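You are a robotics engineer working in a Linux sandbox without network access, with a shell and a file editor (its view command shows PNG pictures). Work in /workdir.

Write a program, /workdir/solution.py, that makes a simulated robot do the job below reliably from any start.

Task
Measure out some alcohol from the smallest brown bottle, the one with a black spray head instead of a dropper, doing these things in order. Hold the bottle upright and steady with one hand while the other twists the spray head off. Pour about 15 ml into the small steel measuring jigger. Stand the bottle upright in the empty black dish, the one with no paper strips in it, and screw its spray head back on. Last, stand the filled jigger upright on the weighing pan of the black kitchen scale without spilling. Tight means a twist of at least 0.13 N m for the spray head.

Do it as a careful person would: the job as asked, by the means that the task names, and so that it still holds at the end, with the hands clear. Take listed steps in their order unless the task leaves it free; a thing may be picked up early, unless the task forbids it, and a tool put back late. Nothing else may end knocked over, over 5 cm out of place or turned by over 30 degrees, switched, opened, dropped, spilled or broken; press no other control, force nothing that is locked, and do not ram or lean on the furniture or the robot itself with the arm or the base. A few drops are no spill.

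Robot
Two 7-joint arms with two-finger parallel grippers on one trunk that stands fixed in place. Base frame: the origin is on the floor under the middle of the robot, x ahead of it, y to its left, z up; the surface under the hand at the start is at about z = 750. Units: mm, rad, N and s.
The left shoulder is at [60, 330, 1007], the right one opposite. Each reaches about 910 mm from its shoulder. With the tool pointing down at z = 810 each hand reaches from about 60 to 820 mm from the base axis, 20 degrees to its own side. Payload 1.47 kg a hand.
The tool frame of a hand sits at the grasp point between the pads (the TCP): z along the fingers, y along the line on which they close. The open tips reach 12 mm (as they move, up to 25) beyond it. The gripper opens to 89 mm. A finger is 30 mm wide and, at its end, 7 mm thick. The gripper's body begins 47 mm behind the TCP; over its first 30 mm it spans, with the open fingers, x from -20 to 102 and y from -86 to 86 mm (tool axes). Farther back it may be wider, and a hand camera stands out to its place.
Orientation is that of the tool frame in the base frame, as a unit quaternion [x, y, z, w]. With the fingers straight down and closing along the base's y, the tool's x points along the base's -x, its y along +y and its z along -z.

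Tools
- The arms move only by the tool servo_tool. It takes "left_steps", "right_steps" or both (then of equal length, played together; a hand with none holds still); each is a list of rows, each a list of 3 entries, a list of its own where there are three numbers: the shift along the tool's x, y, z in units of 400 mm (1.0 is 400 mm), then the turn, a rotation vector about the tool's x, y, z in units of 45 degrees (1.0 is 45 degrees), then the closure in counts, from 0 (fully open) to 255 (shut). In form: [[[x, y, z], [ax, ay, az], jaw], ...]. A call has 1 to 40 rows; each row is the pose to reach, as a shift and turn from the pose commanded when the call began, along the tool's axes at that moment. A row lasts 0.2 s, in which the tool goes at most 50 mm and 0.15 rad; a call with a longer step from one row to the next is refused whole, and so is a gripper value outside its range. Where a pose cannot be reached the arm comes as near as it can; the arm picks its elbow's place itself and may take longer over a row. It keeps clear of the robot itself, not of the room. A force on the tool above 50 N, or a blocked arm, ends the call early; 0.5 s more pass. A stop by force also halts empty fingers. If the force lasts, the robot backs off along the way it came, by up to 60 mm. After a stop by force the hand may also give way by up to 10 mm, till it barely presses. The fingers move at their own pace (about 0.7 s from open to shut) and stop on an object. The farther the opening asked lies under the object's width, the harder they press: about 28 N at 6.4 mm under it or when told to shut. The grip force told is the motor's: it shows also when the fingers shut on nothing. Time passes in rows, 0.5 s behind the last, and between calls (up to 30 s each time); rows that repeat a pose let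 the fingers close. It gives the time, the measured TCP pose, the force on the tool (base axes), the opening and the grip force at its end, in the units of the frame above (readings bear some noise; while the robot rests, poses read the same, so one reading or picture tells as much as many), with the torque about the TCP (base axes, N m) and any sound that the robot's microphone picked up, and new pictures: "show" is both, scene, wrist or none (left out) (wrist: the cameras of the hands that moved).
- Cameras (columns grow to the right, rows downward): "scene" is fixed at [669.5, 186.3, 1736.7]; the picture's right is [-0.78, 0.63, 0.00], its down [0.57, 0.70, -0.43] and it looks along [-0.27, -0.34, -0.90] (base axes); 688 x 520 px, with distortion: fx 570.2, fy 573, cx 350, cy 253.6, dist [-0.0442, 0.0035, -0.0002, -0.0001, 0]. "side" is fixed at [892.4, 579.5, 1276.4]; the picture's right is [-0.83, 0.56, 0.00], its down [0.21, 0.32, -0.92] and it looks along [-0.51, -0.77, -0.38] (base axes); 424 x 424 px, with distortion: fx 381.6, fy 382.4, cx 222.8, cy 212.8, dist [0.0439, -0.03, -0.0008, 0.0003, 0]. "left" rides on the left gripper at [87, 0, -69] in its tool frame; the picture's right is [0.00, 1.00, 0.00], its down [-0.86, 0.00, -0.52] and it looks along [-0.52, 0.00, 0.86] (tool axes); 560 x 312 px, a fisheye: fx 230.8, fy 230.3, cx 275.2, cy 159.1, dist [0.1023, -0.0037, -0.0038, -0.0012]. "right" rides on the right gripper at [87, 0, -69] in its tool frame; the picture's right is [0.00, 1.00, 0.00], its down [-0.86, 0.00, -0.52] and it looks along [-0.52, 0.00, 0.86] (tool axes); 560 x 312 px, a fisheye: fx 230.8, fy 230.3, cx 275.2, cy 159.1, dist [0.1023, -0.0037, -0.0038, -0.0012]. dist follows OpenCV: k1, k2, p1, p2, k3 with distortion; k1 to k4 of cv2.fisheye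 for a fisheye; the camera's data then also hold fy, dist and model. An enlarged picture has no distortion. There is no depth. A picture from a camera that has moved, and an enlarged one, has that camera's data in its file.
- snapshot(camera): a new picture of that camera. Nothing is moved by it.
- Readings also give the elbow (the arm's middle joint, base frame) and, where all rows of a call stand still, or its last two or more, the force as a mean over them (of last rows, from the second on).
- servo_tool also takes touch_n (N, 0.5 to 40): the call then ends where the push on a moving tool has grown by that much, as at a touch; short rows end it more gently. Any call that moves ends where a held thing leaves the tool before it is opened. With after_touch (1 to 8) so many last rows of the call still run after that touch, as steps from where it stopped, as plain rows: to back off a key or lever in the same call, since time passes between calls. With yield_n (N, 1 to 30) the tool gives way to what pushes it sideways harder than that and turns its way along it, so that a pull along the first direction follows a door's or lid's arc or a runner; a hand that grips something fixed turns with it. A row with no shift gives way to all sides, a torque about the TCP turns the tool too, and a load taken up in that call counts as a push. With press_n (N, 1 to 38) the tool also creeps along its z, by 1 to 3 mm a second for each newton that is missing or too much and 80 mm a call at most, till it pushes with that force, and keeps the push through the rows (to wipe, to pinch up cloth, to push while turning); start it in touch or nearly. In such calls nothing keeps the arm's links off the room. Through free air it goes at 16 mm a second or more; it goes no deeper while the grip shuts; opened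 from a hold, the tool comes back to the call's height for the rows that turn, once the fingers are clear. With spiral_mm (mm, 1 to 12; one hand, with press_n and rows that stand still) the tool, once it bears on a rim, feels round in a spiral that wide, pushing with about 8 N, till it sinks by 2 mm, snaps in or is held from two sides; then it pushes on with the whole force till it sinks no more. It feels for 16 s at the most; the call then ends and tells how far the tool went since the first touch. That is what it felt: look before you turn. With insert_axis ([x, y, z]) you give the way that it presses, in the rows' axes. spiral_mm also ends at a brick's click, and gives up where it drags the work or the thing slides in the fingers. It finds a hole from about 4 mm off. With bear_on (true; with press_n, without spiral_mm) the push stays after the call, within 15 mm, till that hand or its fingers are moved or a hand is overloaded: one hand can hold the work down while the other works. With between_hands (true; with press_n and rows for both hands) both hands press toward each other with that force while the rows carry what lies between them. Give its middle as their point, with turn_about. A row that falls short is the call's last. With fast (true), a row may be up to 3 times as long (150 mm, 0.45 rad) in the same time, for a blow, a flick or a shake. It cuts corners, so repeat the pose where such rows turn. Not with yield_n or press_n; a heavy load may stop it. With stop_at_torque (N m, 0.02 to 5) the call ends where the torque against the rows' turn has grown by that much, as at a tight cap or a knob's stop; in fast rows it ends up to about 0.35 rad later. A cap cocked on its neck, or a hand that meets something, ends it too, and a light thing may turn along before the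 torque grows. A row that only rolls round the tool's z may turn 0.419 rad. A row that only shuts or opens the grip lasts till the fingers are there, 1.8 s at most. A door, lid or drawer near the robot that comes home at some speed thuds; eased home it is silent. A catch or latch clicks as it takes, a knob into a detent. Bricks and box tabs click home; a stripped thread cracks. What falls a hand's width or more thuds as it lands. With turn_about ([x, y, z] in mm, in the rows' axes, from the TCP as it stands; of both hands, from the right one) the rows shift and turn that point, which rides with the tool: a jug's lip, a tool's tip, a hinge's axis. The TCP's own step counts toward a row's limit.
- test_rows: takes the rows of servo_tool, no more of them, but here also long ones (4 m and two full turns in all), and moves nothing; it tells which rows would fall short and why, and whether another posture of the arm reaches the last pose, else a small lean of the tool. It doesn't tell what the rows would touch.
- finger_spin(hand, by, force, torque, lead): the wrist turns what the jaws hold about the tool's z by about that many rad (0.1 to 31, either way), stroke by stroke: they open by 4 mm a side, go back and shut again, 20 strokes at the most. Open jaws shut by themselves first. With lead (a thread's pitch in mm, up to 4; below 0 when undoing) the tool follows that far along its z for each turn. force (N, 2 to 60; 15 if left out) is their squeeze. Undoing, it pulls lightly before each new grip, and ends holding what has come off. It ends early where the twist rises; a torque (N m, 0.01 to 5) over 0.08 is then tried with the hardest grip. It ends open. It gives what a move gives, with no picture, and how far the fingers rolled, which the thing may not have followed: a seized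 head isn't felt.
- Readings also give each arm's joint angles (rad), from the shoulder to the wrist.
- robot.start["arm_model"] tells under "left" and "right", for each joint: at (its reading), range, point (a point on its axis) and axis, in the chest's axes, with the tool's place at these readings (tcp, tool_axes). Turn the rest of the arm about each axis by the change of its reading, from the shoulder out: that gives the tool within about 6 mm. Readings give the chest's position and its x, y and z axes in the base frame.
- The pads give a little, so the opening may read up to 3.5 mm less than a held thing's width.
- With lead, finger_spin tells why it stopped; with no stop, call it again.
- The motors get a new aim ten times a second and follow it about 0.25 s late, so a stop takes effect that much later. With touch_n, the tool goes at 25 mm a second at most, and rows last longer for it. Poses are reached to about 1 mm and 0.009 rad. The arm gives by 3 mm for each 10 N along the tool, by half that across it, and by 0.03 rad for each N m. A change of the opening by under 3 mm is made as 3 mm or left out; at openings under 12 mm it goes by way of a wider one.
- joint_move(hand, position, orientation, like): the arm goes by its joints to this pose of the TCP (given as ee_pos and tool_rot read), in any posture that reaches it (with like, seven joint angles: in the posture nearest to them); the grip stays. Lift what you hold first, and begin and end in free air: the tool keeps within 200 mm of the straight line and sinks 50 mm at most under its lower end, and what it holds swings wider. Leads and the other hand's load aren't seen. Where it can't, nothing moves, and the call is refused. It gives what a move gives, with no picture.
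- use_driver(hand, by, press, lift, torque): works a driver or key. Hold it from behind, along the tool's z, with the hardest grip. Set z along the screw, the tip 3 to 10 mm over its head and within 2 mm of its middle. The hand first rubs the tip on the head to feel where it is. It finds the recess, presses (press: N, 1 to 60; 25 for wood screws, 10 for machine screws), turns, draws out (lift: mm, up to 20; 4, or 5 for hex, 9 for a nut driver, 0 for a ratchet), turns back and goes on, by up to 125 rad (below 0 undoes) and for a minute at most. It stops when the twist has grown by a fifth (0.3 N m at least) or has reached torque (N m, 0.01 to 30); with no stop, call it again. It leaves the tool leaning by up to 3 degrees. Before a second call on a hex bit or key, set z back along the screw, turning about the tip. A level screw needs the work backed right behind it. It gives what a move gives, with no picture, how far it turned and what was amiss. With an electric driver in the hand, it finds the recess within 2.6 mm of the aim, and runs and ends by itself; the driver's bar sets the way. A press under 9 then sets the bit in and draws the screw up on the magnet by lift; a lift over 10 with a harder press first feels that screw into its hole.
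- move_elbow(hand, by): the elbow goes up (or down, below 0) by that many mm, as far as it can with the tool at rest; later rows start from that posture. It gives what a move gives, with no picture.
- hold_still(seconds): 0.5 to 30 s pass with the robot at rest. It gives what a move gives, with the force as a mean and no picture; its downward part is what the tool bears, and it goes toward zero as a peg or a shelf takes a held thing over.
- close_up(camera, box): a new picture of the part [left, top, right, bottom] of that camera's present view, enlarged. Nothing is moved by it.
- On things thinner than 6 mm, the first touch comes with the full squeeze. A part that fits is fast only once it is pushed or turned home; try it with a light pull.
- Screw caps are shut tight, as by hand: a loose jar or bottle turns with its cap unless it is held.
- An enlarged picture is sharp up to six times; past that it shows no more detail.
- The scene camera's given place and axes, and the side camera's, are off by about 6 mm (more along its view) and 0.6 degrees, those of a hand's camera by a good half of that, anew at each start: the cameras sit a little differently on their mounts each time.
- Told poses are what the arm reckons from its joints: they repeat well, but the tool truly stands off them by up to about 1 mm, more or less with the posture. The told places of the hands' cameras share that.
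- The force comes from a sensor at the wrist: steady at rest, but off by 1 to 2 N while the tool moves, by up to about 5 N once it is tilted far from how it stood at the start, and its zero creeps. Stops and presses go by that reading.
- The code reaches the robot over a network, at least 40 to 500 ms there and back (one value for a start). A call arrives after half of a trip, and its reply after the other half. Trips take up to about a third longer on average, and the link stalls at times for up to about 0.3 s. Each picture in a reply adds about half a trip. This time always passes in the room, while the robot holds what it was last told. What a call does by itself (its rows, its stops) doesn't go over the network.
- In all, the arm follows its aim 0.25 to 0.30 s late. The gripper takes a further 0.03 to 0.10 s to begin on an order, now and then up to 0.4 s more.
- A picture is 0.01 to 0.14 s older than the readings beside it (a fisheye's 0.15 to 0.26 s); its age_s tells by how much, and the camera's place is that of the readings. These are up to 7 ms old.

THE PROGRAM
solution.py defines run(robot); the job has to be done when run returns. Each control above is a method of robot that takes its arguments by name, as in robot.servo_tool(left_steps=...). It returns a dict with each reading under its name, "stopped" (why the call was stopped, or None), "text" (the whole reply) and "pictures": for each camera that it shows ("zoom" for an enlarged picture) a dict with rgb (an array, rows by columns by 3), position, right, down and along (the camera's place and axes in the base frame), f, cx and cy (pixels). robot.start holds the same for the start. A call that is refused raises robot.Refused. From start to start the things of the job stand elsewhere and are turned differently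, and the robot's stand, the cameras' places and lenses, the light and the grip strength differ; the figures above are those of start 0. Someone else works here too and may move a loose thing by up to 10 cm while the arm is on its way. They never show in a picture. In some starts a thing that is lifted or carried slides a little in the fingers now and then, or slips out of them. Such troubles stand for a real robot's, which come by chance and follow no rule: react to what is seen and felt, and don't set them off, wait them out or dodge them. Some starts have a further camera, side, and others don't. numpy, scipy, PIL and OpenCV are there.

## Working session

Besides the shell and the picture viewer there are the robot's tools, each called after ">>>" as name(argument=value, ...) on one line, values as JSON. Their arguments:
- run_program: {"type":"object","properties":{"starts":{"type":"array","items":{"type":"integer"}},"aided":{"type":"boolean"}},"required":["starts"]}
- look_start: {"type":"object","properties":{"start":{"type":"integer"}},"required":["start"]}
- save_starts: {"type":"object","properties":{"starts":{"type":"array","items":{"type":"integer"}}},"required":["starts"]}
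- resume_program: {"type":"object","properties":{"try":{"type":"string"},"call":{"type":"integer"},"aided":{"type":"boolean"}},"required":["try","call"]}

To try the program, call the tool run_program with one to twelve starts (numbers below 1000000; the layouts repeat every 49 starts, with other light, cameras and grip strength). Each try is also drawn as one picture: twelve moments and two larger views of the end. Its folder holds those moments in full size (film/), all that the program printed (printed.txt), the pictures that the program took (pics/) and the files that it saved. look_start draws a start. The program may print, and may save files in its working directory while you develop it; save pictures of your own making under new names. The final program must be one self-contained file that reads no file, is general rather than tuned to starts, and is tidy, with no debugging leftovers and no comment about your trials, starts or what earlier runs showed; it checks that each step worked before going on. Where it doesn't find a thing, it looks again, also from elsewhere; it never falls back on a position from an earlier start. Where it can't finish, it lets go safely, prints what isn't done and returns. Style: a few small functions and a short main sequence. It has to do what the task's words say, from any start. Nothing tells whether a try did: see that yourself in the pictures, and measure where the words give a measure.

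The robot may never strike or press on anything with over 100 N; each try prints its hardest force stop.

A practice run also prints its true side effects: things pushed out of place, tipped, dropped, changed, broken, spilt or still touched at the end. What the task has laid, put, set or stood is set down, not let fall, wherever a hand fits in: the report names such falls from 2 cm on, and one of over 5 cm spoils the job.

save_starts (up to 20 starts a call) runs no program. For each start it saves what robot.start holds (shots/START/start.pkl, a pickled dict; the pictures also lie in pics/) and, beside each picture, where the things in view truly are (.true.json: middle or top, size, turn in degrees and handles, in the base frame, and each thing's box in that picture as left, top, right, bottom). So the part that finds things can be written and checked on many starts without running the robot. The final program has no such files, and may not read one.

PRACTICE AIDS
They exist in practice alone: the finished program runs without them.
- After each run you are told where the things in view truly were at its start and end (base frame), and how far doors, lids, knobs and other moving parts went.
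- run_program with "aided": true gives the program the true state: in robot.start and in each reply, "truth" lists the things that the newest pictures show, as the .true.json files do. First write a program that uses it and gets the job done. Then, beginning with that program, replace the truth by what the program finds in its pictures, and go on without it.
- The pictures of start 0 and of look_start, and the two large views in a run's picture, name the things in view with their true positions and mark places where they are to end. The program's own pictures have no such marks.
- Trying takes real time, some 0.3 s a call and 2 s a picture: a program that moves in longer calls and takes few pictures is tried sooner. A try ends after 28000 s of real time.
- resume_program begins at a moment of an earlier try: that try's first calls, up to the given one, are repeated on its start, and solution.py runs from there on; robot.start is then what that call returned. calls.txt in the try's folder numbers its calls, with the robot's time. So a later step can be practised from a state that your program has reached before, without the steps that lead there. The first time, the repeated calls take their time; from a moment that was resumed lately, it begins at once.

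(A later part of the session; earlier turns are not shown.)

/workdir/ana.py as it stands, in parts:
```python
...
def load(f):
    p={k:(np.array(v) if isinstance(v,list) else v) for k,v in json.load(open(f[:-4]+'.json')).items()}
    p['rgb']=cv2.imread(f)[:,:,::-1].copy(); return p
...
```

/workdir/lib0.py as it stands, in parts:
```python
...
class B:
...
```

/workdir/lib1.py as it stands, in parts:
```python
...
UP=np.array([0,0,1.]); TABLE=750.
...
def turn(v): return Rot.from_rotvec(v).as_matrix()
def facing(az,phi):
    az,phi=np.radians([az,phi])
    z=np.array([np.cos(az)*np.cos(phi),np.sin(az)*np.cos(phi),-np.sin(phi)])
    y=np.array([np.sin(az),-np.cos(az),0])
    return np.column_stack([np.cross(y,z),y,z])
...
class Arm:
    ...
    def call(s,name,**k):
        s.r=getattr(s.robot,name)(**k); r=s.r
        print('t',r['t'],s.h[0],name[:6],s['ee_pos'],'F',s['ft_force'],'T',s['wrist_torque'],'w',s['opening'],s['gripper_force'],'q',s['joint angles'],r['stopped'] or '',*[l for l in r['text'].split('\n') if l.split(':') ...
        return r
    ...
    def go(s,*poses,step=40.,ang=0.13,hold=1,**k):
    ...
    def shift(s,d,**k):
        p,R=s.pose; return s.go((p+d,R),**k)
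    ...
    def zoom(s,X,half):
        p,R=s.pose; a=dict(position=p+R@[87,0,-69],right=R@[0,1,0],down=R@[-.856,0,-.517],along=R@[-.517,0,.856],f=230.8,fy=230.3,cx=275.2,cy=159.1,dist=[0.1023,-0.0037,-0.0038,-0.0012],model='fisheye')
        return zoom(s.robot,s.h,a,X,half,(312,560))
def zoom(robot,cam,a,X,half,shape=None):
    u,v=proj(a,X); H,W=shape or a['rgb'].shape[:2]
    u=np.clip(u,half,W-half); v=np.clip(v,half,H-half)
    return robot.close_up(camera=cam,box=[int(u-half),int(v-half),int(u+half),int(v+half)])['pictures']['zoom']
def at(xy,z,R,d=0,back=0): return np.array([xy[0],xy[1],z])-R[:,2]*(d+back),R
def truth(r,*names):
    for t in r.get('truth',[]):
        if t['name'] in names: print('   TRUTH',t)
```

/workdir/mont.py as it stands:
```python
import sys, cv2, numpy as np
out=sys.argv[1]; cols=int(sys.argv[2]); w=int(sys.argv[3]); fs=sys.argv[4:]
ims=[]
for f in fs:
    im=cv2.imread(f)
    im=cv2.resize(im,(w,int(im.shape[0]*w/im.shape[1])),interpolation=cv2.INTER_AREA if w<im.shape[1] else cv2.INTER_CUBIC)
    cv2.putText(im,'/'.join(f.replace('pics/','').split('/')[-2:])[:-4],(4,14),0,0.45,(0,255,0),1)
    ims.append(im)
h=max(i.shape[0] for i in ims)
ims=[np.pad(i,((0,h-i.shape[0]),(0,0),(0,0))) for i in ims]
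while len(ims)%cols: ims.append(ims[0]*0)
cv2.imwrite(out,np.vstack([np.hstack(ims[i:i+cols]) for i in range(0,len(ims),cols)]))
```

View /workdir/v/a.jpg

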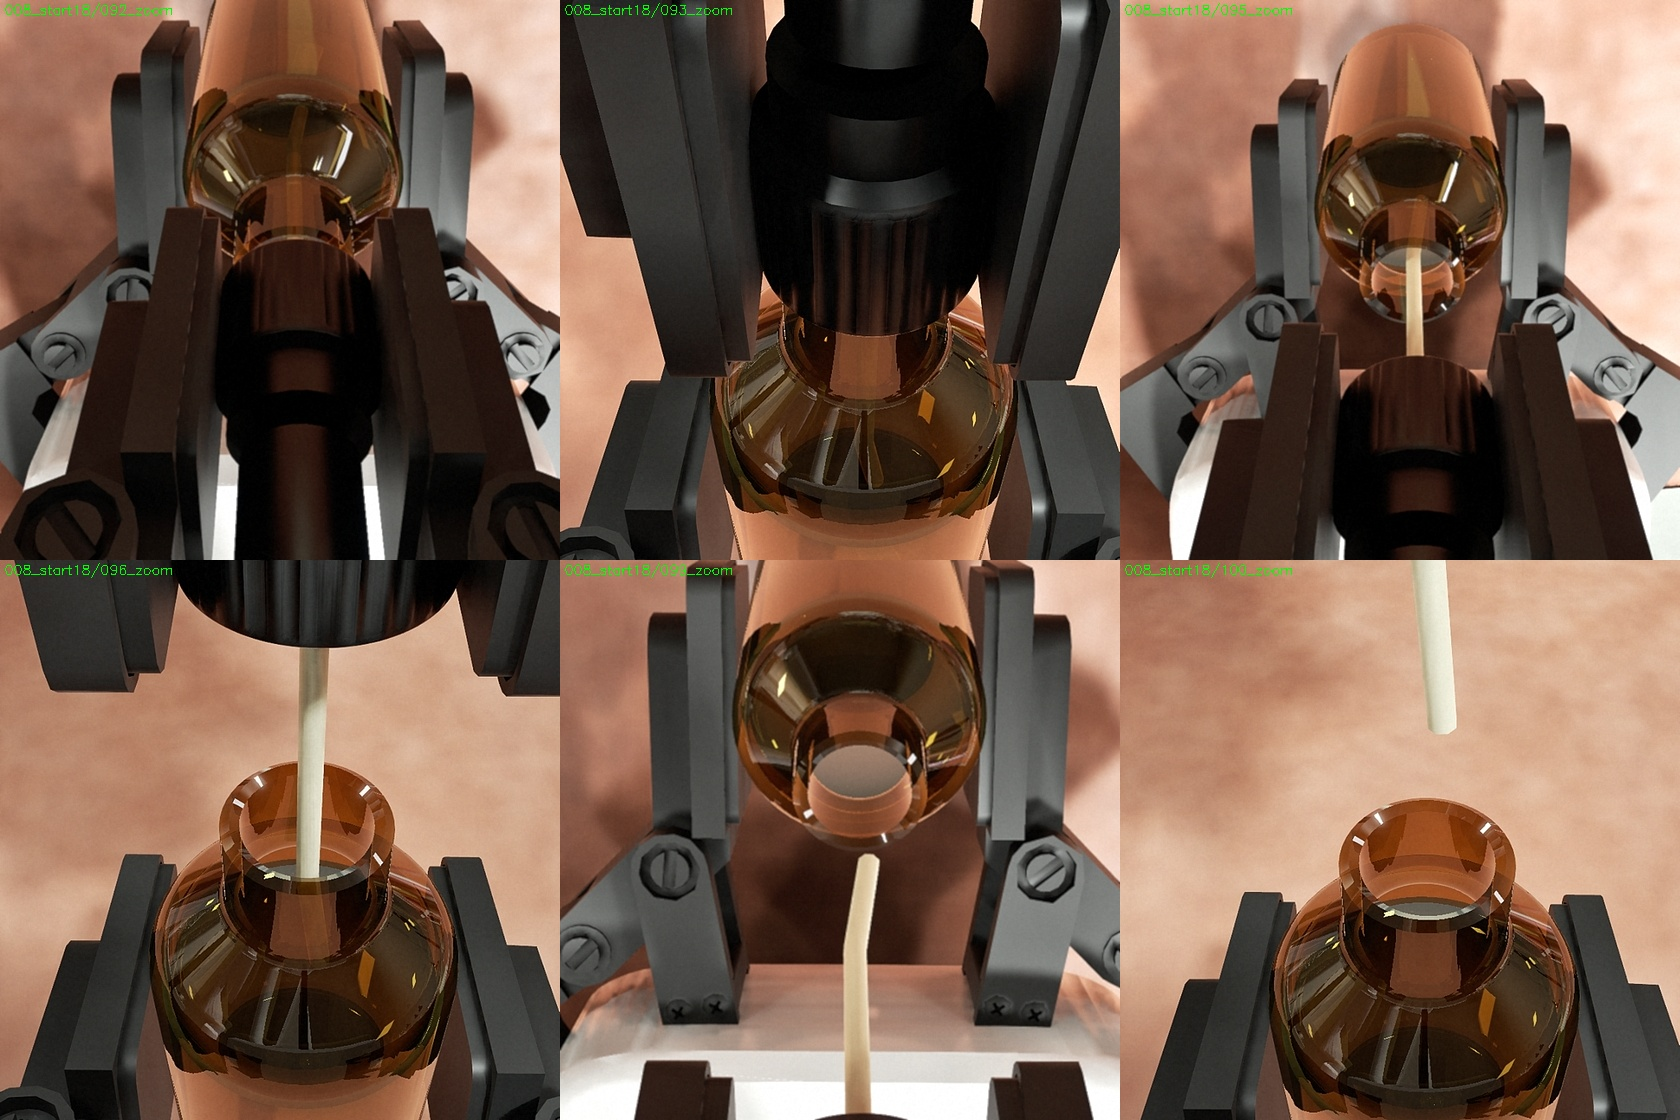

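```bash
cd /workdir
cat > body.py <<'E'
def pour_pose(lip,az,th,s=1,h=40,d=8):
    R0=facing(az,15); hd=np.array([np.cos(np.radians(az)),np.sin(np.radians(az)),0])
    Q=turn(hd*np.radians(th)*s)
    lip0=R0[:,2]*d+UP*(80-h)+R0[:,1]*6.75*s
    return lip-Q@lip0,Q@R0
def run(robot):
    L,Rr=Arm(robot,'left'),Arm(robot,'right')
    sc=pickle.load(open('/workdir/shots/18/start.pkl','rb'))['pictures']['scene']
    J=np.array([398,181,853.])
    L.shift([0,0,40]); L.go(at([560,100],1030,facing(80,90)),at([470,250],1010,facing(60,90)))
    Rr.shift([0,0,110])
    def P(th): return pour_pose(J+[-5,0,np.interp(th,[0,40,60,90],[60,35,25,15])],90,th)
    Rr.go(P(0)); Rr.go(P(20),P(40),P(45))
    for th in range(48,103,3):
        Rr.go(P(th),ang=0.013,hold=1)
        zoom(robot,'scene',sc,[288,195,768],24)
        if th%9==0: Rr.zoom(J,90); L.zoom(J-[0,0,15],45)
        robot.hold_still(seconds=4)
        zoom(robot,'scene',sc,[288,195,768],24)
    truth(Rr.r,'jigger','spray bottle')
    Rr.go(P(80),P(60),P(40),P(0))
E
cat lib1.py body.py > solution.py
```

```text
(no output)
```

>>> resume_program(try="008_start18", call=134, aided=true)

```text
refused: call: 1 to 79 in that try
```

>>> resume_program(try="008_start18", call=79, aided=true)

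```text
start 18: the program ran to its end; ended at 296 s after 94 calls; force stops 0; side effects: jigger tipped; spilled 34 ml or g; spray is still touched; spray/cap is still touched; something was spilt; picture: runs/009_start18/film.png
truly, at the start (base frame, mm): spray bottle middle [725.0, -94.0, 790.0], turned -50.0 degrees; jigger middle [723.0, 147.0, 793.0], turned -90.0 degrees; empty dish middle [365.0, -169.0, 765.0], turned 89.0 degrees; kitchen scale pan top [388.0, 180.0, 768.0], turned -90.0 degrees; kitchen scale middle [370.0, 180.0, 759.0], turned -90.0 degrees; kitchen scale tare button middle [284.0, 125.0, 769.0], slid to -0.0 (shut 0.0, open 2.0); record card middle [598.0, 164.0, 751.0], turned -88.0 degrees
truly, at the end (base frame, mm): spray bottle middle [386.0, 180.0, 875.0], turned -5.0 degrees; jigger middle [382.0, 253.0, 784.0], turned -171.0 degrees; empty dish middle [365.0, -169.0, 765.0], turned 89.0 degrees; kitchen scale pan top [388.0, 180.0, 768.0], turned -90.0 degrees; spray button middle [469.0, 249.0, 1022.0], slid to -0.0 (shut 0.0, open 4.0); spray head middle [469.0, 249.0, 969.0], turned -10.0 degrees; kitchen scale middle [370.0, 180.0, 759.0], turned -90.0 degrees; kitchen scale tare button middle [284.0, 125.0, 769.0], slid to -0.0 (shut 0.0, open 2.0); record card middle [598.0, 164.0, 751.0], turned -88.0 degrees; paper straw middle [611.0, 329.0, 756.0], turned 177.0 degrees; instruction card middle [635.0, 313.0, 752.0], turned -90.0 degrees; scent menu middle [640.0, 320.0, 751.0], turned -91.0 degrees; metal sheet middle [633.0, 374.0, 750.0], turned -89.0 degrees; used glove middle [591.0, 448.0, 764.0]; paper straw middle [695.0, 66.0, 754.0], turned -92.0 degrees; scent menu middle [620.0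, 447.0, 751.0], turned -88.0 degrees
truly, parts that move: kitchen scale tare button slides from 0 (shut) to 2 (open) mm: -0 at the start, -0 to -0 on the way, -0 at the end; spray button slides from 0 (shut) to 4 (open) mm: -0 at the start, -0 to -0 on the way, -0 at the end
 -1.64] 
t 177.7 r servo_ [356.9 173.  864.7] F [-2.1  0.4  1.6] T [-0.41 -0.12 -0.25] w 37.2 28.0 q [ 1.03  0.55 -0.36  2.16  2.02  1.39 -1.58] 
t 185.0 r servo_ [356.7 173.8 866. ] F [-2.   0.6  1.8] T [-0.43 -0.11 -0.22] w 37.2 28.1 q [ 1.01  0.55 -0.35  2.16  2.02  1.41 -1.54] 
t 193.2 r servo_ [354.8 173.  866.9] F [-2.1  0.4  1.6] T [-0.41 -0.12 -0.26] w 37.2 27.7 q [ 1.    0.55 -0.34  2.16  2.02  1.42 -1.49] 
t 200.6 r servo_ [355.9 173.5 867.7] F [-2.1  0.4  1.5] T [-0.4  -0.12 -0.25] w 37.2 28.1 q [ 0.99  0.56 -0.33  2.15  2.02  1.44 -1.45] 
t 208.1 r servo_ [354.5 173.8 868.8] F [-2.1  0.2  1.7] T [-0.41 -0.11 -0.26] w 37.2 27.8 q [ 0.98  0.57 -0.32  2.15  2.02  1.45 -1.4 ] 
t 216.2 r servo_ [354.3 172.4 869.3] F [-2.1  0.5  1.5] T [-0.39 -0.1  -0.24] w 37.2 27.5 q [ 0.97  0.57 -0.32  2.15  2.01  1.46 -1.36] 
t 223.8 r servo_ [355.4 173.2 871.1] F [-2.2  0.2  1.6] T [-0.39 -0.11 -0.27] w 37.2 28.0 q [ 0.96  0.58 -0.3   2.15  2.02  1.48 -1.3 ] 
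t 231.1 r servo_ [354.  173.9 872. ] F [-2.2  0.7  1.6] T [-0.4  -0.11 -0.25] w 37.2 27.9 q [ 0.95  0.58 -0.29  2.15  2.02  1.49 -1.27] 
t 239.5 r servo_ [354.8 172.7 872.1] F [-2.2  0.7  1.6] T [-0.39 -0.11 -0.24] w 37.2 28.0 q [ 0.94  0.58 -0.29  2.15  2.01  1.5  -1.21] 
t 246.9 r servo_ [354.3 174.  874.5] F [-2.1  0.1  1.7] T [-0.4  -0.11 -0.25] w 37.2 27.3 q [ 0.93  0.59 -0.28  2.14  2.02  1.51 -1.18] 
t 254.4 r servo_ [355.6 172.8 874.3] F [-2.2  0.5  1.9] T [-0.42 -0.1  -0.25] w 37.2 27.4 q [ 0.93  0.6  -0.3   2.13  2.02  1.54 -1.12] 
t 262.8 r servo_ [354.9 173.  876.6] F [-2.4  0.2  1.6] T [-0.37 -0.09 -0.3 ] w 37.2 27.1 q [ 0.93  0.6  -0.29  2.14  2.03  1.54 -1.07] 
t 270.2 r servo_ [355.9 173.8 879.4] F [-2.4  0.5  1.8] T [-0.4  -0.09 -0.29] w 37.2 27.3 q [ 0.92  0.6  -0.27  2.14  2.04  1.55 -1.03] 
t 277.9 r servo_ [357.  173.3 880.4] F [-2.1  0.6  1.6] T [-0.37 -0.07 -0.24] w 37.2 27.7 q [ 0.9   0.61 -0.27  2.13  2.04  1.57 -0.99] 
t 286.2 r servo_ [356.9 173.5 881.9] F [-2.3  0.3  1.8] T [-0.38 -0.07 -0.27] w 37.2 26.7 q [ 0.89  0.61 -0.26  2.13  2.04  1.58 -0.94] 
   TRUTH {'name': 'spray bottle', 'centre': [355.0, 181.0, 883.0], 'size': [38.0, 38.0, 80.0], 'yaw': -157.0, 'tilt': 102, 'foot_top_z': [855.0, 911.0]}
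   TRUTH {'name': 'jigger', 'centre': [382.0, 253.0, 784.0], 'size': [40.0, 40.0, 85.0], 'yaw': -171.0, 'tilt': 95, 'foot_top_z': [756.0, 813.0]}
t 295.7 r servo_ [386.9 172.9 875.7] F [-2.4  0.1  1.7] T [-0.37 -0.08 -0.32] w 37.2 27.4 q [ 1.21  0.43 -0.46  2.21  2.19  1.09 -2.57]
```

```bash
cd /workdir; head -12 runs/009_start18/printed.txt | cut -c1-200; ls runs/009_start18/film; python3 mont.py v/a.jpg 4 400 $(ls runs/009_start18/pics/*zoom.png | tail -46 | head -8)
```

```text
t 135.2 l servo_ [ 539.5 -120.   970.2] F [-0.3  0.  -0.2] T [ 0.   -0.04  0.02] w 22.0 27.9 q [-1.96 -0.87  2.27  0.97  0.63  1.53  1.89] 
t 138.4 l servo_ [ 469.1  249.9 1009.1] F [-0.5  0.2  0.4] T [-0.02 -0.08  0.  ] w 22.0 27.7 q [-1.74  0.45  2.11  2.12 -0.4   1.28  1.58] 
t 140.0 r servo_ [ 538.9 -128.1  901.8] F [-2.6  0.3  1.9] T [-0.44 -0.01 -0.36] w 37.2 27.7 q [ 0.73  0.45 -0.82  2.23  1.71  1.55 -2.52] 
t 142.8 r servo_ [385.9 174.2 874.4] F [-2.6  0.1  1.8] T [-0.43 -0.08 -0.34] w 37.2 27.7 q [ 1.22  0.44 -0.47  2.22  2.21  1.1  -2.58] 
t 145.2 r servo_ [361.9 173.  864. ] F [-1.8  0.5  1.5] T [-0.4  -0.11 -0.21] w 37.2 27.4 q [ 1.06  0.51 -0.37  2.18  2.04  1.3  -1.82] 
t 147.2 r servo_ [360.5 173.4 863.6] F [-2.3  0.1  1.7] T [-0.42 -0.13 -0.29] w 37.2 27.6 q [ 1.07  0.53 -0.39  2.18  2.05  1.33 -1.77] 
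t 154.5 r servo_ [359.2 172.7 863.1] F [-2.2  0.2  1.7] T [-0.41 -0.14 -0.27] w 37.2 27.5 q [ 1.06  0.53 -0.38  2.18  2.04  1.34 -1.73] 
t 162.1 r servo_ [358.8 173.7 864.6] F [-2.1  0.3  1.3] T [-0.35 -0.12 -0.25] w 37.2 28.0 q [ 1.05  0.54 -0.37  2.17  2.04  1.36 -1.68] 
t 170.2 r servo_ [356.8 173.  864.3] F [-1.9  0.3  1.6] T [-0.39 -0.11 -0.23] w 37.2 27.9 q [ 1.04  0.54 -0.36  2.17  2.04  1.38 -1.64] 
t 177.7 r servo_ [356.9 173.  864.7] F [-2.1  0.4  1.6] T [-0.41 -0.12 -0.25] w 37.2 28.0 q [ 1.03  0.55 -0.36  2.16  2.02  1.39 -1.58] 
t 185.0 r servo_ [356.7 173.8 866. ] F [-2.   0.6  1.8] T [-0.43 -0.11 -0.22] w 37.2 28.1 q [ 1.01  0.55 -0.35  2.16  2.02  1.41 -1.54] 
t 193.2 r servo_ [354.8 173.  866.9] F [-2.1  0.4  1.6] T [-0.41 -0.12 -0.26] w 37.2 27.7 q [ 1.    0.55 -0.34  2.16  2.02  1.42 -1.49] 
00_64s.png
01_75s.png
02_88s.png
03_101s.png
04_114s.png
05_129s.png
06_160s.png
07_178s.png
08_206s.png
09_237s.png
10_268s.png
11_296s.png
```

View /workdir/v/a.jpg

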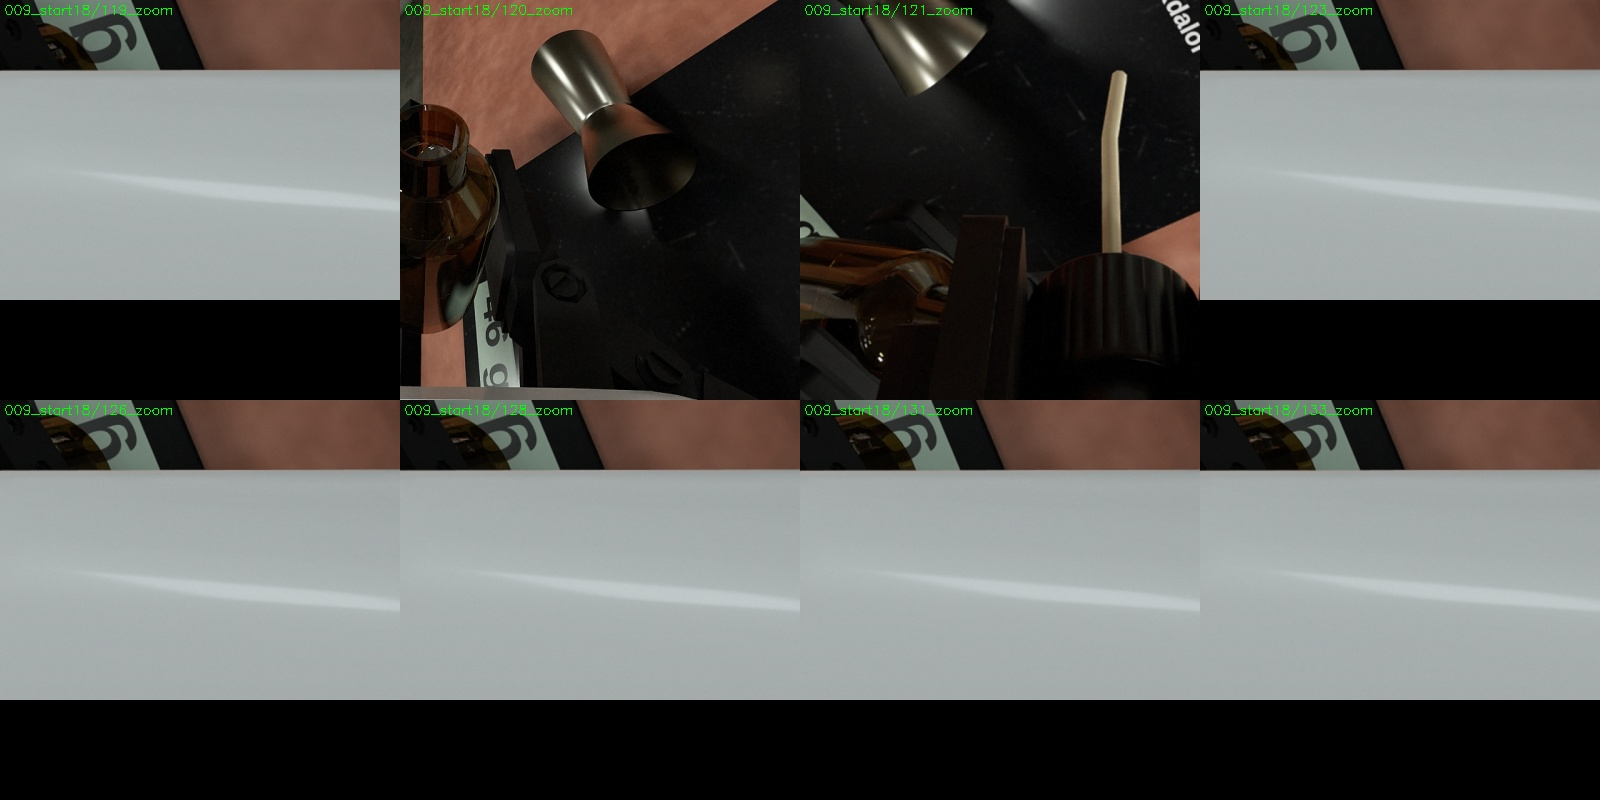

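```bash
cd /workdir
cat > body.py <<'E'
def pour_pose(J,az,th,s=1,h=40,d=8):
    R0=facing(az,15); hd=np.array([np.cos(np.radians(az)),np.sin(np.radians(az)),0]); t=np.radians(th)
    Q=turn(hd*t*s)
    pts=[(0,2.3),(14,2.3),(80-h-18,12),(80-h-18,26),(80-h+18,26),(80,12),(80,-26)]
    o=np.vstack([np.linspace(a,b,30) for a,b in zip(pts,pts[1:])])
    hh=-o[:,0]*np.sin(t)+o[:,1]*np.cos(t); vv=-o[:,0]*np.cos(t)-o[:,1]*np.sin(t)
    up=4-vv[hh>-20].min()
    lip0=R0[:,2]*d+UP*(80-h)+R0[:,1]*6.75*s
    return J+UP*max(up,30)-R0[:,1]*s*6-Q@lip0,Q@R0
def run(robot):
    L,Rr=Arm(robot,'left'),Arm(robot,'right')
    J=np.array([398,181,853.])
    L.shift([0,0,40]); L.go(at([560,100],1030,facing(80,90)),at([420,300],1030,facing(0,90)),at([415,285],985,facing(-90,90)))
    Rr.shift([0,0,130])
    def P(th): return pour_pose(J,90,th)
    Rr.go(P(0)); Rr.go(*[P(t) for t in range(5,56,5)])
    for th in range(57,103,3):
        Rr.go(P(th),ang=0.013,hold=1)
        L.zoom([288,195,768],35)
        if th%9==0: Rr.zoom(J+[0,0,15],90)
        robot.hold_still(seconds=4)
        L.zoom([288,195,768],35); L.zoom(J-[0,0,15],35)
    truth(Rr.r,'jigger','spray bottle')
    Rr.go(*[P(t) for t in range(95,-1,-5)])
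E
cat lib1.py body.py > solution.py
```

```text
(no output)
```

>>> resume_program(try="008_start18", call=79, aided=true)

```text
start 18: the program ran to its end; ended at 283 s after 91 calls; force stops 0; side effects: spilled 3 ml or g; spray is still touched; spray/cap is still touched; something was spilt; picture: runs/010_start18/film.png
truly, at the start (base frame, mm): spray bottle middle [725.0, -94.0, 790.0], turned -50.0 degrees; jigger middle [723.0, 147.0, 793.0], turned -90.0 degrees; empty dish middle [365.0, -169.0, 765.0], turned 89.0 degrees; kitchen scale pan top [388.0, 180.0, 768.0], turned -90.0 degrees; kitchen scale middle [370.0, 180.0, 759.0], turned -90.0 degrees; kitchen scale tare button middle [284.0, 125.0, 769.0], slid to -0.0 (shut 0.0, open 2.0); record card middle [598.0, 164.0, 751.0], turned -88.0 degrees
truly, at the end (base frame, mm): spray bottle middle [384.0, 182.0, 898.0], turned -5.0 degrees; jigger middle [398.0, 181.0, 811.0], turned -140.0 degrees; empty dish middle [365.0, -169.0, 765.0], turned 89.0 degrees; kitchen scale pan top [388.0, 180.0, 768.0], turned -90.0 degrees; spray button middle [414.0, 285.0, 997.0], slid to -0.0 (shut 0.0, open 4.0); spray head middle [415.0, 285.0, 944.0], turned -160.0 degrees; kitchen scale middle [370.0, 180.0, 759.0], turned -90.0 degrees; kitchen scale tare button middle [284.0, 125.0, 769.0], slid to -0.0 (shut 0.0, open 2.0); record card middle [598.0, 164.0, 751.0], turned -88.0 degrees; paper straw middle [611.0, 329.0, 756.0], turned 177.0 degrees; instruction card middle [635.0, 313.0, 752.0], turned -90.0 degrees; used glove middle [591.0, 448.0, 764.0]; scent menu middle [640.0, 320.0, 751.0], turned -91.0 degrees; metal sheet middle [633.0, 374.0, 750.0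], turned -89.0 degrees; scent menu middle [620.0, 447.0, 751.0], turned -88.0 degrees; paper straw middle [695.0, 66.0, 754.0], turned -92.0 degrees
truly, parts that move: kitchen scale tare button slides from 0 (shut) to 2 (open) mm: -0 at the start, -0 to -0 on the way, -0 at the end; spray button slides from 0 (shut) to 4 (open) mm: -0 at the start, -0 to -0 on the way, -0 at the end
7 -1.59] 
t 159.7 r servo_ [355.9 173.1 884.6] F [-2.1  0.4  1.5] T [-0.4  -0.13 -0.25] w 37.2 27.3 q [ 1.07  0.5  -0.4   2.18  2.01  1.38 -1.55] 
t 167.7 r servo_ [355.3 173.4 884.8] F [-2.1  0.4  1.6] T [-0.41 -0.11 -0.23] w 37.2 28.3 q [ 1.05  0.51 -0.39  2.18  2.02  1.4  -1.5 ] 
t 175.7 r servo_ [354.1 173.5 885.3] F [-2.2  0.1  1.7] T [-0.4  -0.12 -0.27] w 37.2 27.8 q [ 1.04  0.51 -0.38  2.18  2.02  1.41 -1.46] 
t 183.7 r servo_ [354.1 173.5 885.4] F [-2.2  0.4  1.6] T [-0.41 -0.12 -0.26] w 37.2 28.0 q [ 1.04  0.51 -0.37  2.17  2.01  1.42 -1.41] 
t 191.5 r servo_ [354.4 173.2 885.6] F [-2.3  0.4  1.6] T [-0.4  -0.11 -0.27] w 37.2 27.6 q [ 1.02  0.53 -0.36  2.17  2.02  1.45 -1.38] 
t 199.8 r servo_ [353.7 172.6 885.8] F [-2.2  0.5  1.6] T [-0.39 -0.11 -0.27] w 37.2 27.9 q [ 1.01  0.53 -0.36  2.17  2.01  1.46 -1.32] 
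t 207.6 r servo_ [352.9 173.9 886.7] F [-2.4  0.4  1.8] T [-0.43 -0.12 -0.29] w 37.2 28.3 q [ 1.    0.53 -0.35  2.17  2.02  1.47 -1.28] 
t 215.5 r servo_ [354.1 173.3 886.2] F [-2.3  0.5  1.6] T [-0.4  -0.1  -0.26] w 37.2 28.1 q [ 0.99  0.55 -0.34  2.16  2.02  1.49 -1.24] 
t 223.9 r servo_ [353.5 172.4 887.7] F [-2.2  0.5  1.9] T [-0.42 -0.12 -0.26] w 37.2 27.8 q [ 0.98  0.55 -0.33  2.16  2.02  1.5  -1.19] 
t 231.8 r servo_ [353.3 173.9 888.1] F [-2.3  0.3  1.6] T [-0.37 -0.1  -0.27] w 37.2 27.4 q [ 0.96  0.56 -0.32  2.15  2.02  1.51 -1.14] 
t 239.6 r servo_ [354.3 173.6 889.8] F [-2.2  0.6  1.6] T [-0.38 -0.09 -0.24] w 37.2 27.9 q [ 0.95  0.56 -0.31  2.16  2.03  1.52 -1.1 ] 
t 248.0 r servo_ [354.2 172.7 891.8] F [-2.1  0.4  1.8] T [-0.4  -0.09 -0.25] w 37.2 27.3 q [ 0.94  0.56 -0.3   2.16  2.02  1.54 -1.05] 
t 255.7 r servo_ [355.5 173.2 894.3] F [-2.1  0.2  1.7] T [-0.38 -0.09 -0.25] w 37.2 27.3 q [ 0.93  0.56 -0.29  2.15  2.03  1.55 -1.  ] 
t 263.5 r servo_ [354.7 173.5 894.8] F [-2.2  0.7  1.8] T [-0.4  -0.08 -0.25] w 37.2 27.5 q [ 0.95  0.57 -0.31  2.15  2.04  1.57 -0.96] 
t 272.0 r servo_ [357.2 172.7 897.5] F [-2.1  0.7  1.6] T [-0.36 -0.07 -0.23] w 37.2 27.3 q [ 0.94  0.57 -0.3   2.15  2.04  1.58 -0.91] 
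   TRUTH {'name': 'spray bottle', 'centre': [355.0, 180.0, 898.0], 'size': [38.0, 38.0, 80.0], 'yaw': -157.0, 'tilt': 102, 'foot_top_z': [870.0, 926.0]}
   TRUTH {'name': 'jigger', 'centre': [398.0, 181.0, 811.0], 'size': [40.0, 40.0, 85.0], 'yaw': -140.0, 'tilt': 0, 'foot_top_z': [768.0, 853.0]}
t 283.0 r servo_ [384.7 174.1 898.9] F [-2.7  0.3  1.7] T [-0.38 -0.09 -0.36] w 37.2 27.2 q [ 1.25  0.37 -0.5   2.23  2.17  1.06 -2.53]
```

```bash
cd /workdir; python3 - <<'E'
import glob,os
fs=sorted(glob.glob('runs/010_start18/pics/*zoom.png'))[-53:]
i=0;A=[];B=[];C=[];D=[]
for th in range(57,103,3):
    A.append(fs[i]);i+=1
    if th%9==0: D.append(fs[i]);i+=1
    B.append(fs[i]);C.append(fs[i+1]);i+=2
os.system('python3 mont.py v/a.jpg 16 110 '+' '.join(A+B))
os.system('python3 mont.py v/b.jpg 6 300 '+' '.join(C[:13]+D))
E
```

```text
(no output)
```

View /workdir/v/a.jpg

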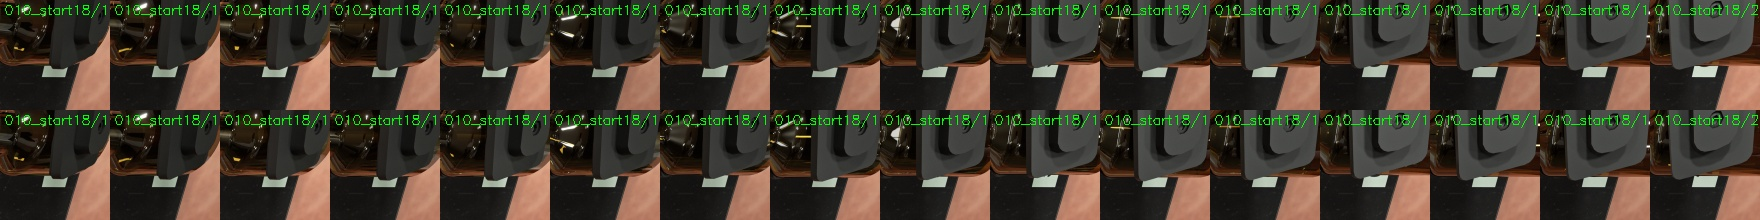

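View /workdir/v/b.jpg

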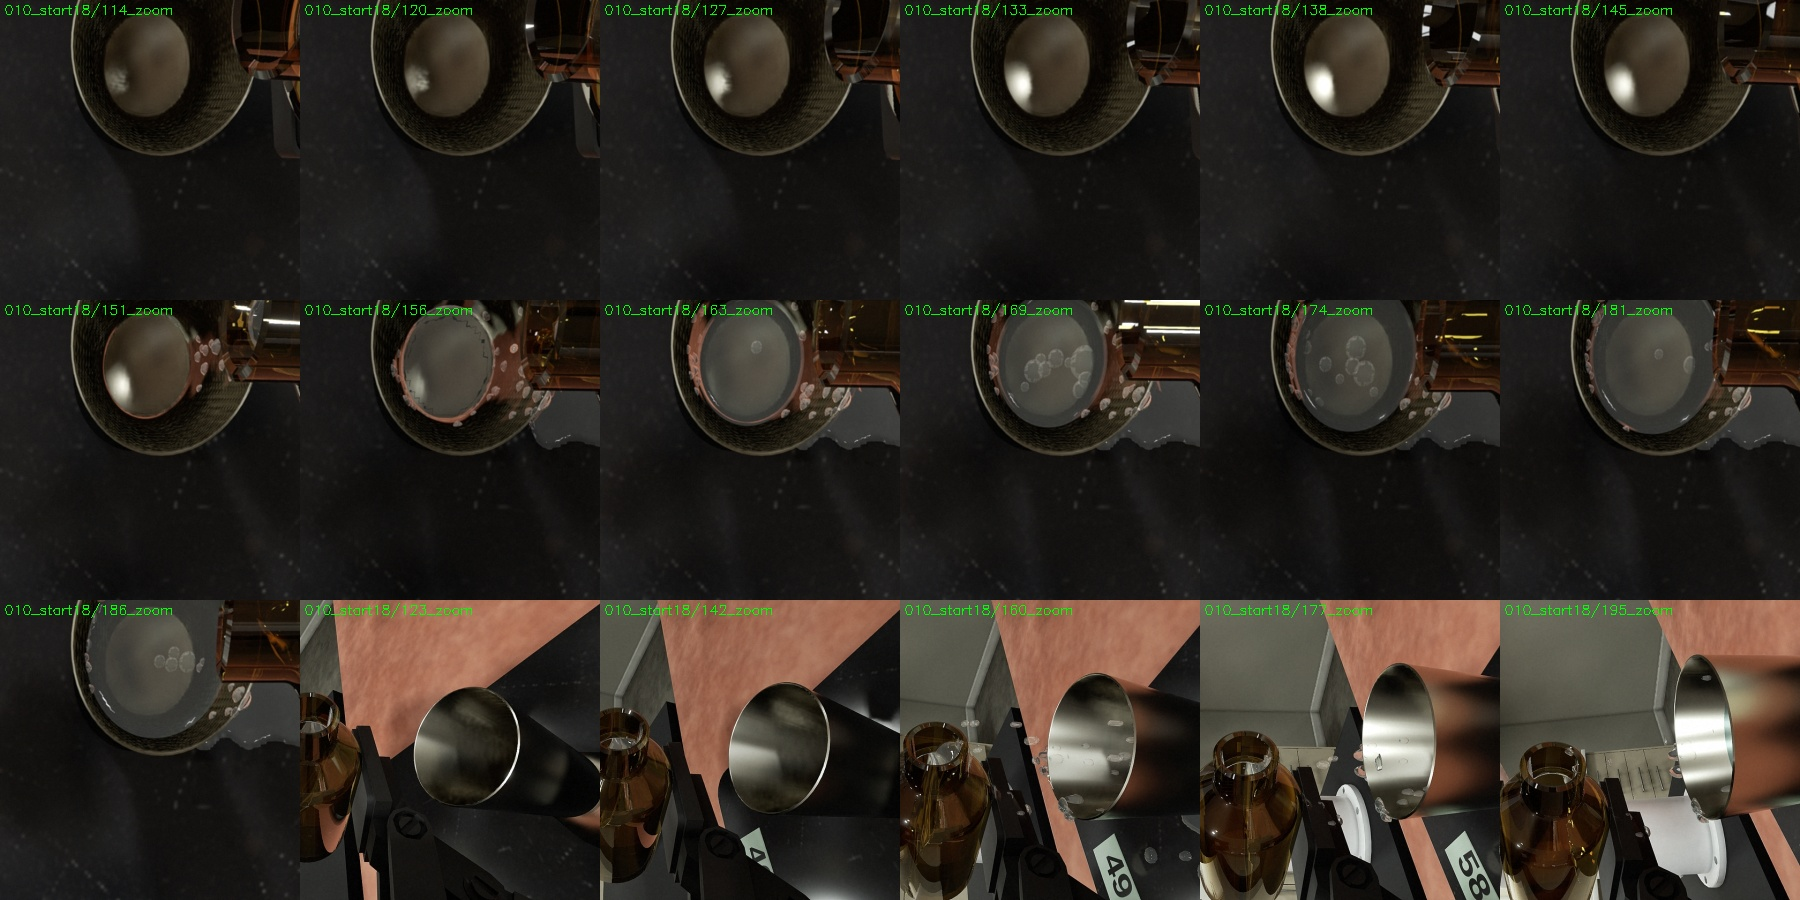

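```bash
cd /workdir; P=runs/010_start18/pics; python3 mont.py v/a.jpg 3 640 $P/151_zoom.png $P/156_zoom.png $P/160_zoom.png $P/163_zoom.png $P/177_zoom.png $P/195_zoom.png; python3 - <<'E'
import cv2,numpy as np
im=cv2.imread('/workdir/v/a.jpg'); cv2.imwrite('/workdir/v/a.jpg',(255*(im/255.)**0.7).astype(np.uint8))
E
```

```text
(no output)
```

View /workdir/v/a.jpg

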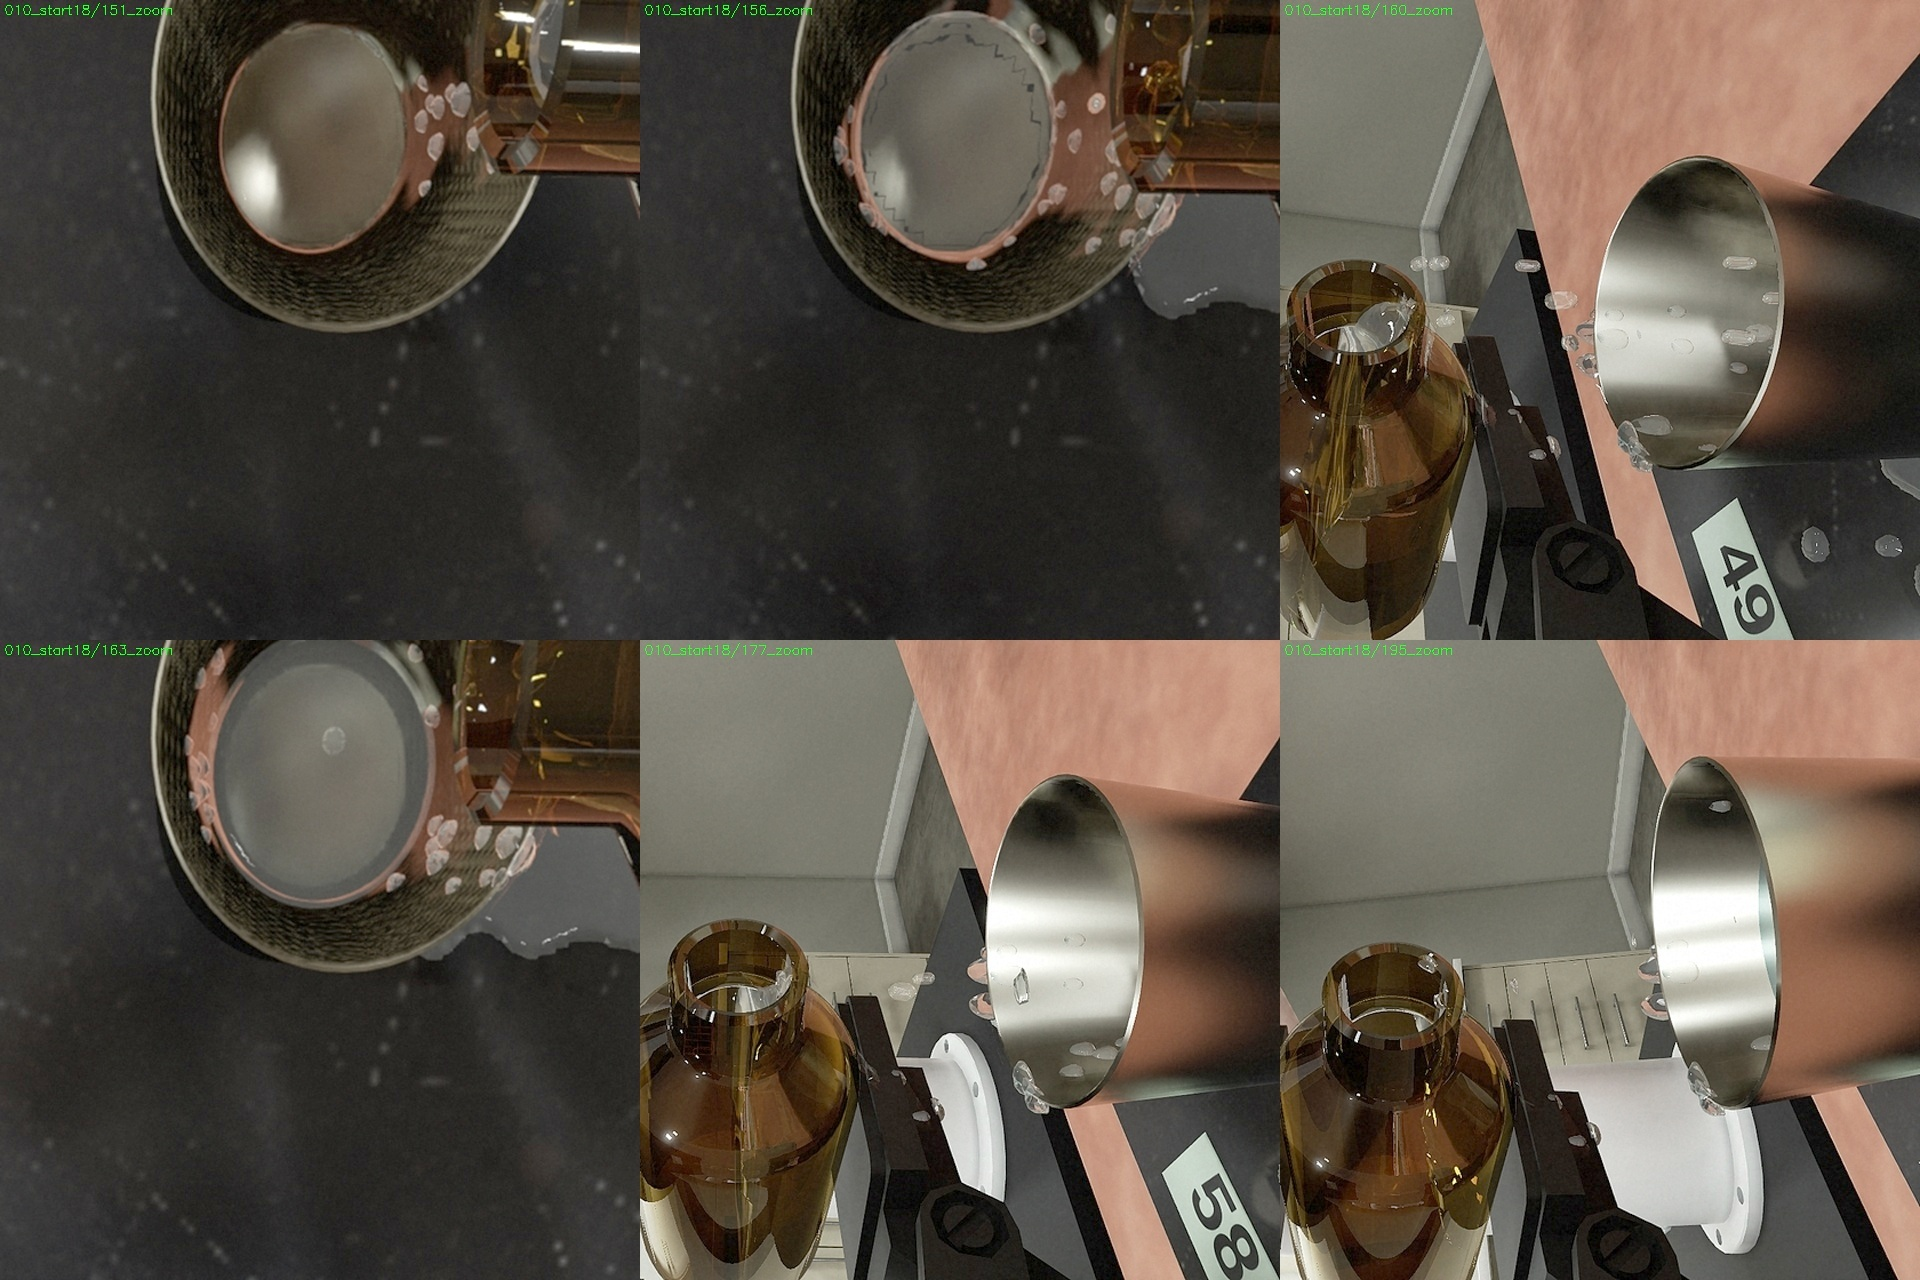

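```bash
cd /workdir
cat > body.py <<'E'
LIP=5; RATE=4; END=87
def pour_pose(J,az,th,h=40,d=8):
    R0=facing(az,15); hd=np.array([np.cos(np.radians(az)),np.sin(np.radians(az)),0]); t=np.radians(th)
    Q=turn(np.cross(UP,hd)*t)
    pts=[(0,2.3),(14,2.3),(24,12),(80,12),(80,-26)]
    o=np.vstack([np.linspace(a,b,30) for a,b in zip(pts,pts[1:])])
    hh=-o[:,0]*np.sin(t)+o[:,1]*np.cos(t); vv=-o[:,0]*np.cos(t)-o[:,1]*np.sin(t)
    up=4-vv[hh>-24-LIP].min()
    lip0=R0[:,2]*d+UP*(80-h)+hd*6.75
    return J+UP*up+hd*LIP-Q@lip0,Q@R0
def run(robot):
    L,Rr=Arm(robot,'left'),Arm(robot,'right')
    sc=pickle.load(open('/workdir/shots/18/start.pkl','rb'))['pictures']['scene']
    J=np.array([398,181,853.])
    L.shift([0,0,40]); L.go(at([560,100],1030,facing(80,90)),at([500,500],1030,facing(80,90)))
    Rr.shift([0,0,130])
    def P(th): return pour_pose(J,90,th)
    Rr.go(P(0)); Rr.go(*[P(t) for t in range(5,66,5)])
    Rr.zoom(J-[0,0,10],70)
    Rr.go(*[P(t) for t in np.linspace(65,END,int((END-65)/RATE*5))],hold=0)
    for i in range(4):
        zoom(robot,'scene',sc,[288,185,768],30); Rr.zoom(J-[0,0,10],70); Rr.call('hold_still',seconds=1+i)
    Rr.go(*[P(t) for t in range(END-7,-1,-7)])
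    zoom(robot,'scene',sc,[350,185,768],70)
E
cat lib1.py body.py > solution.py
```

```text
(no output)
```

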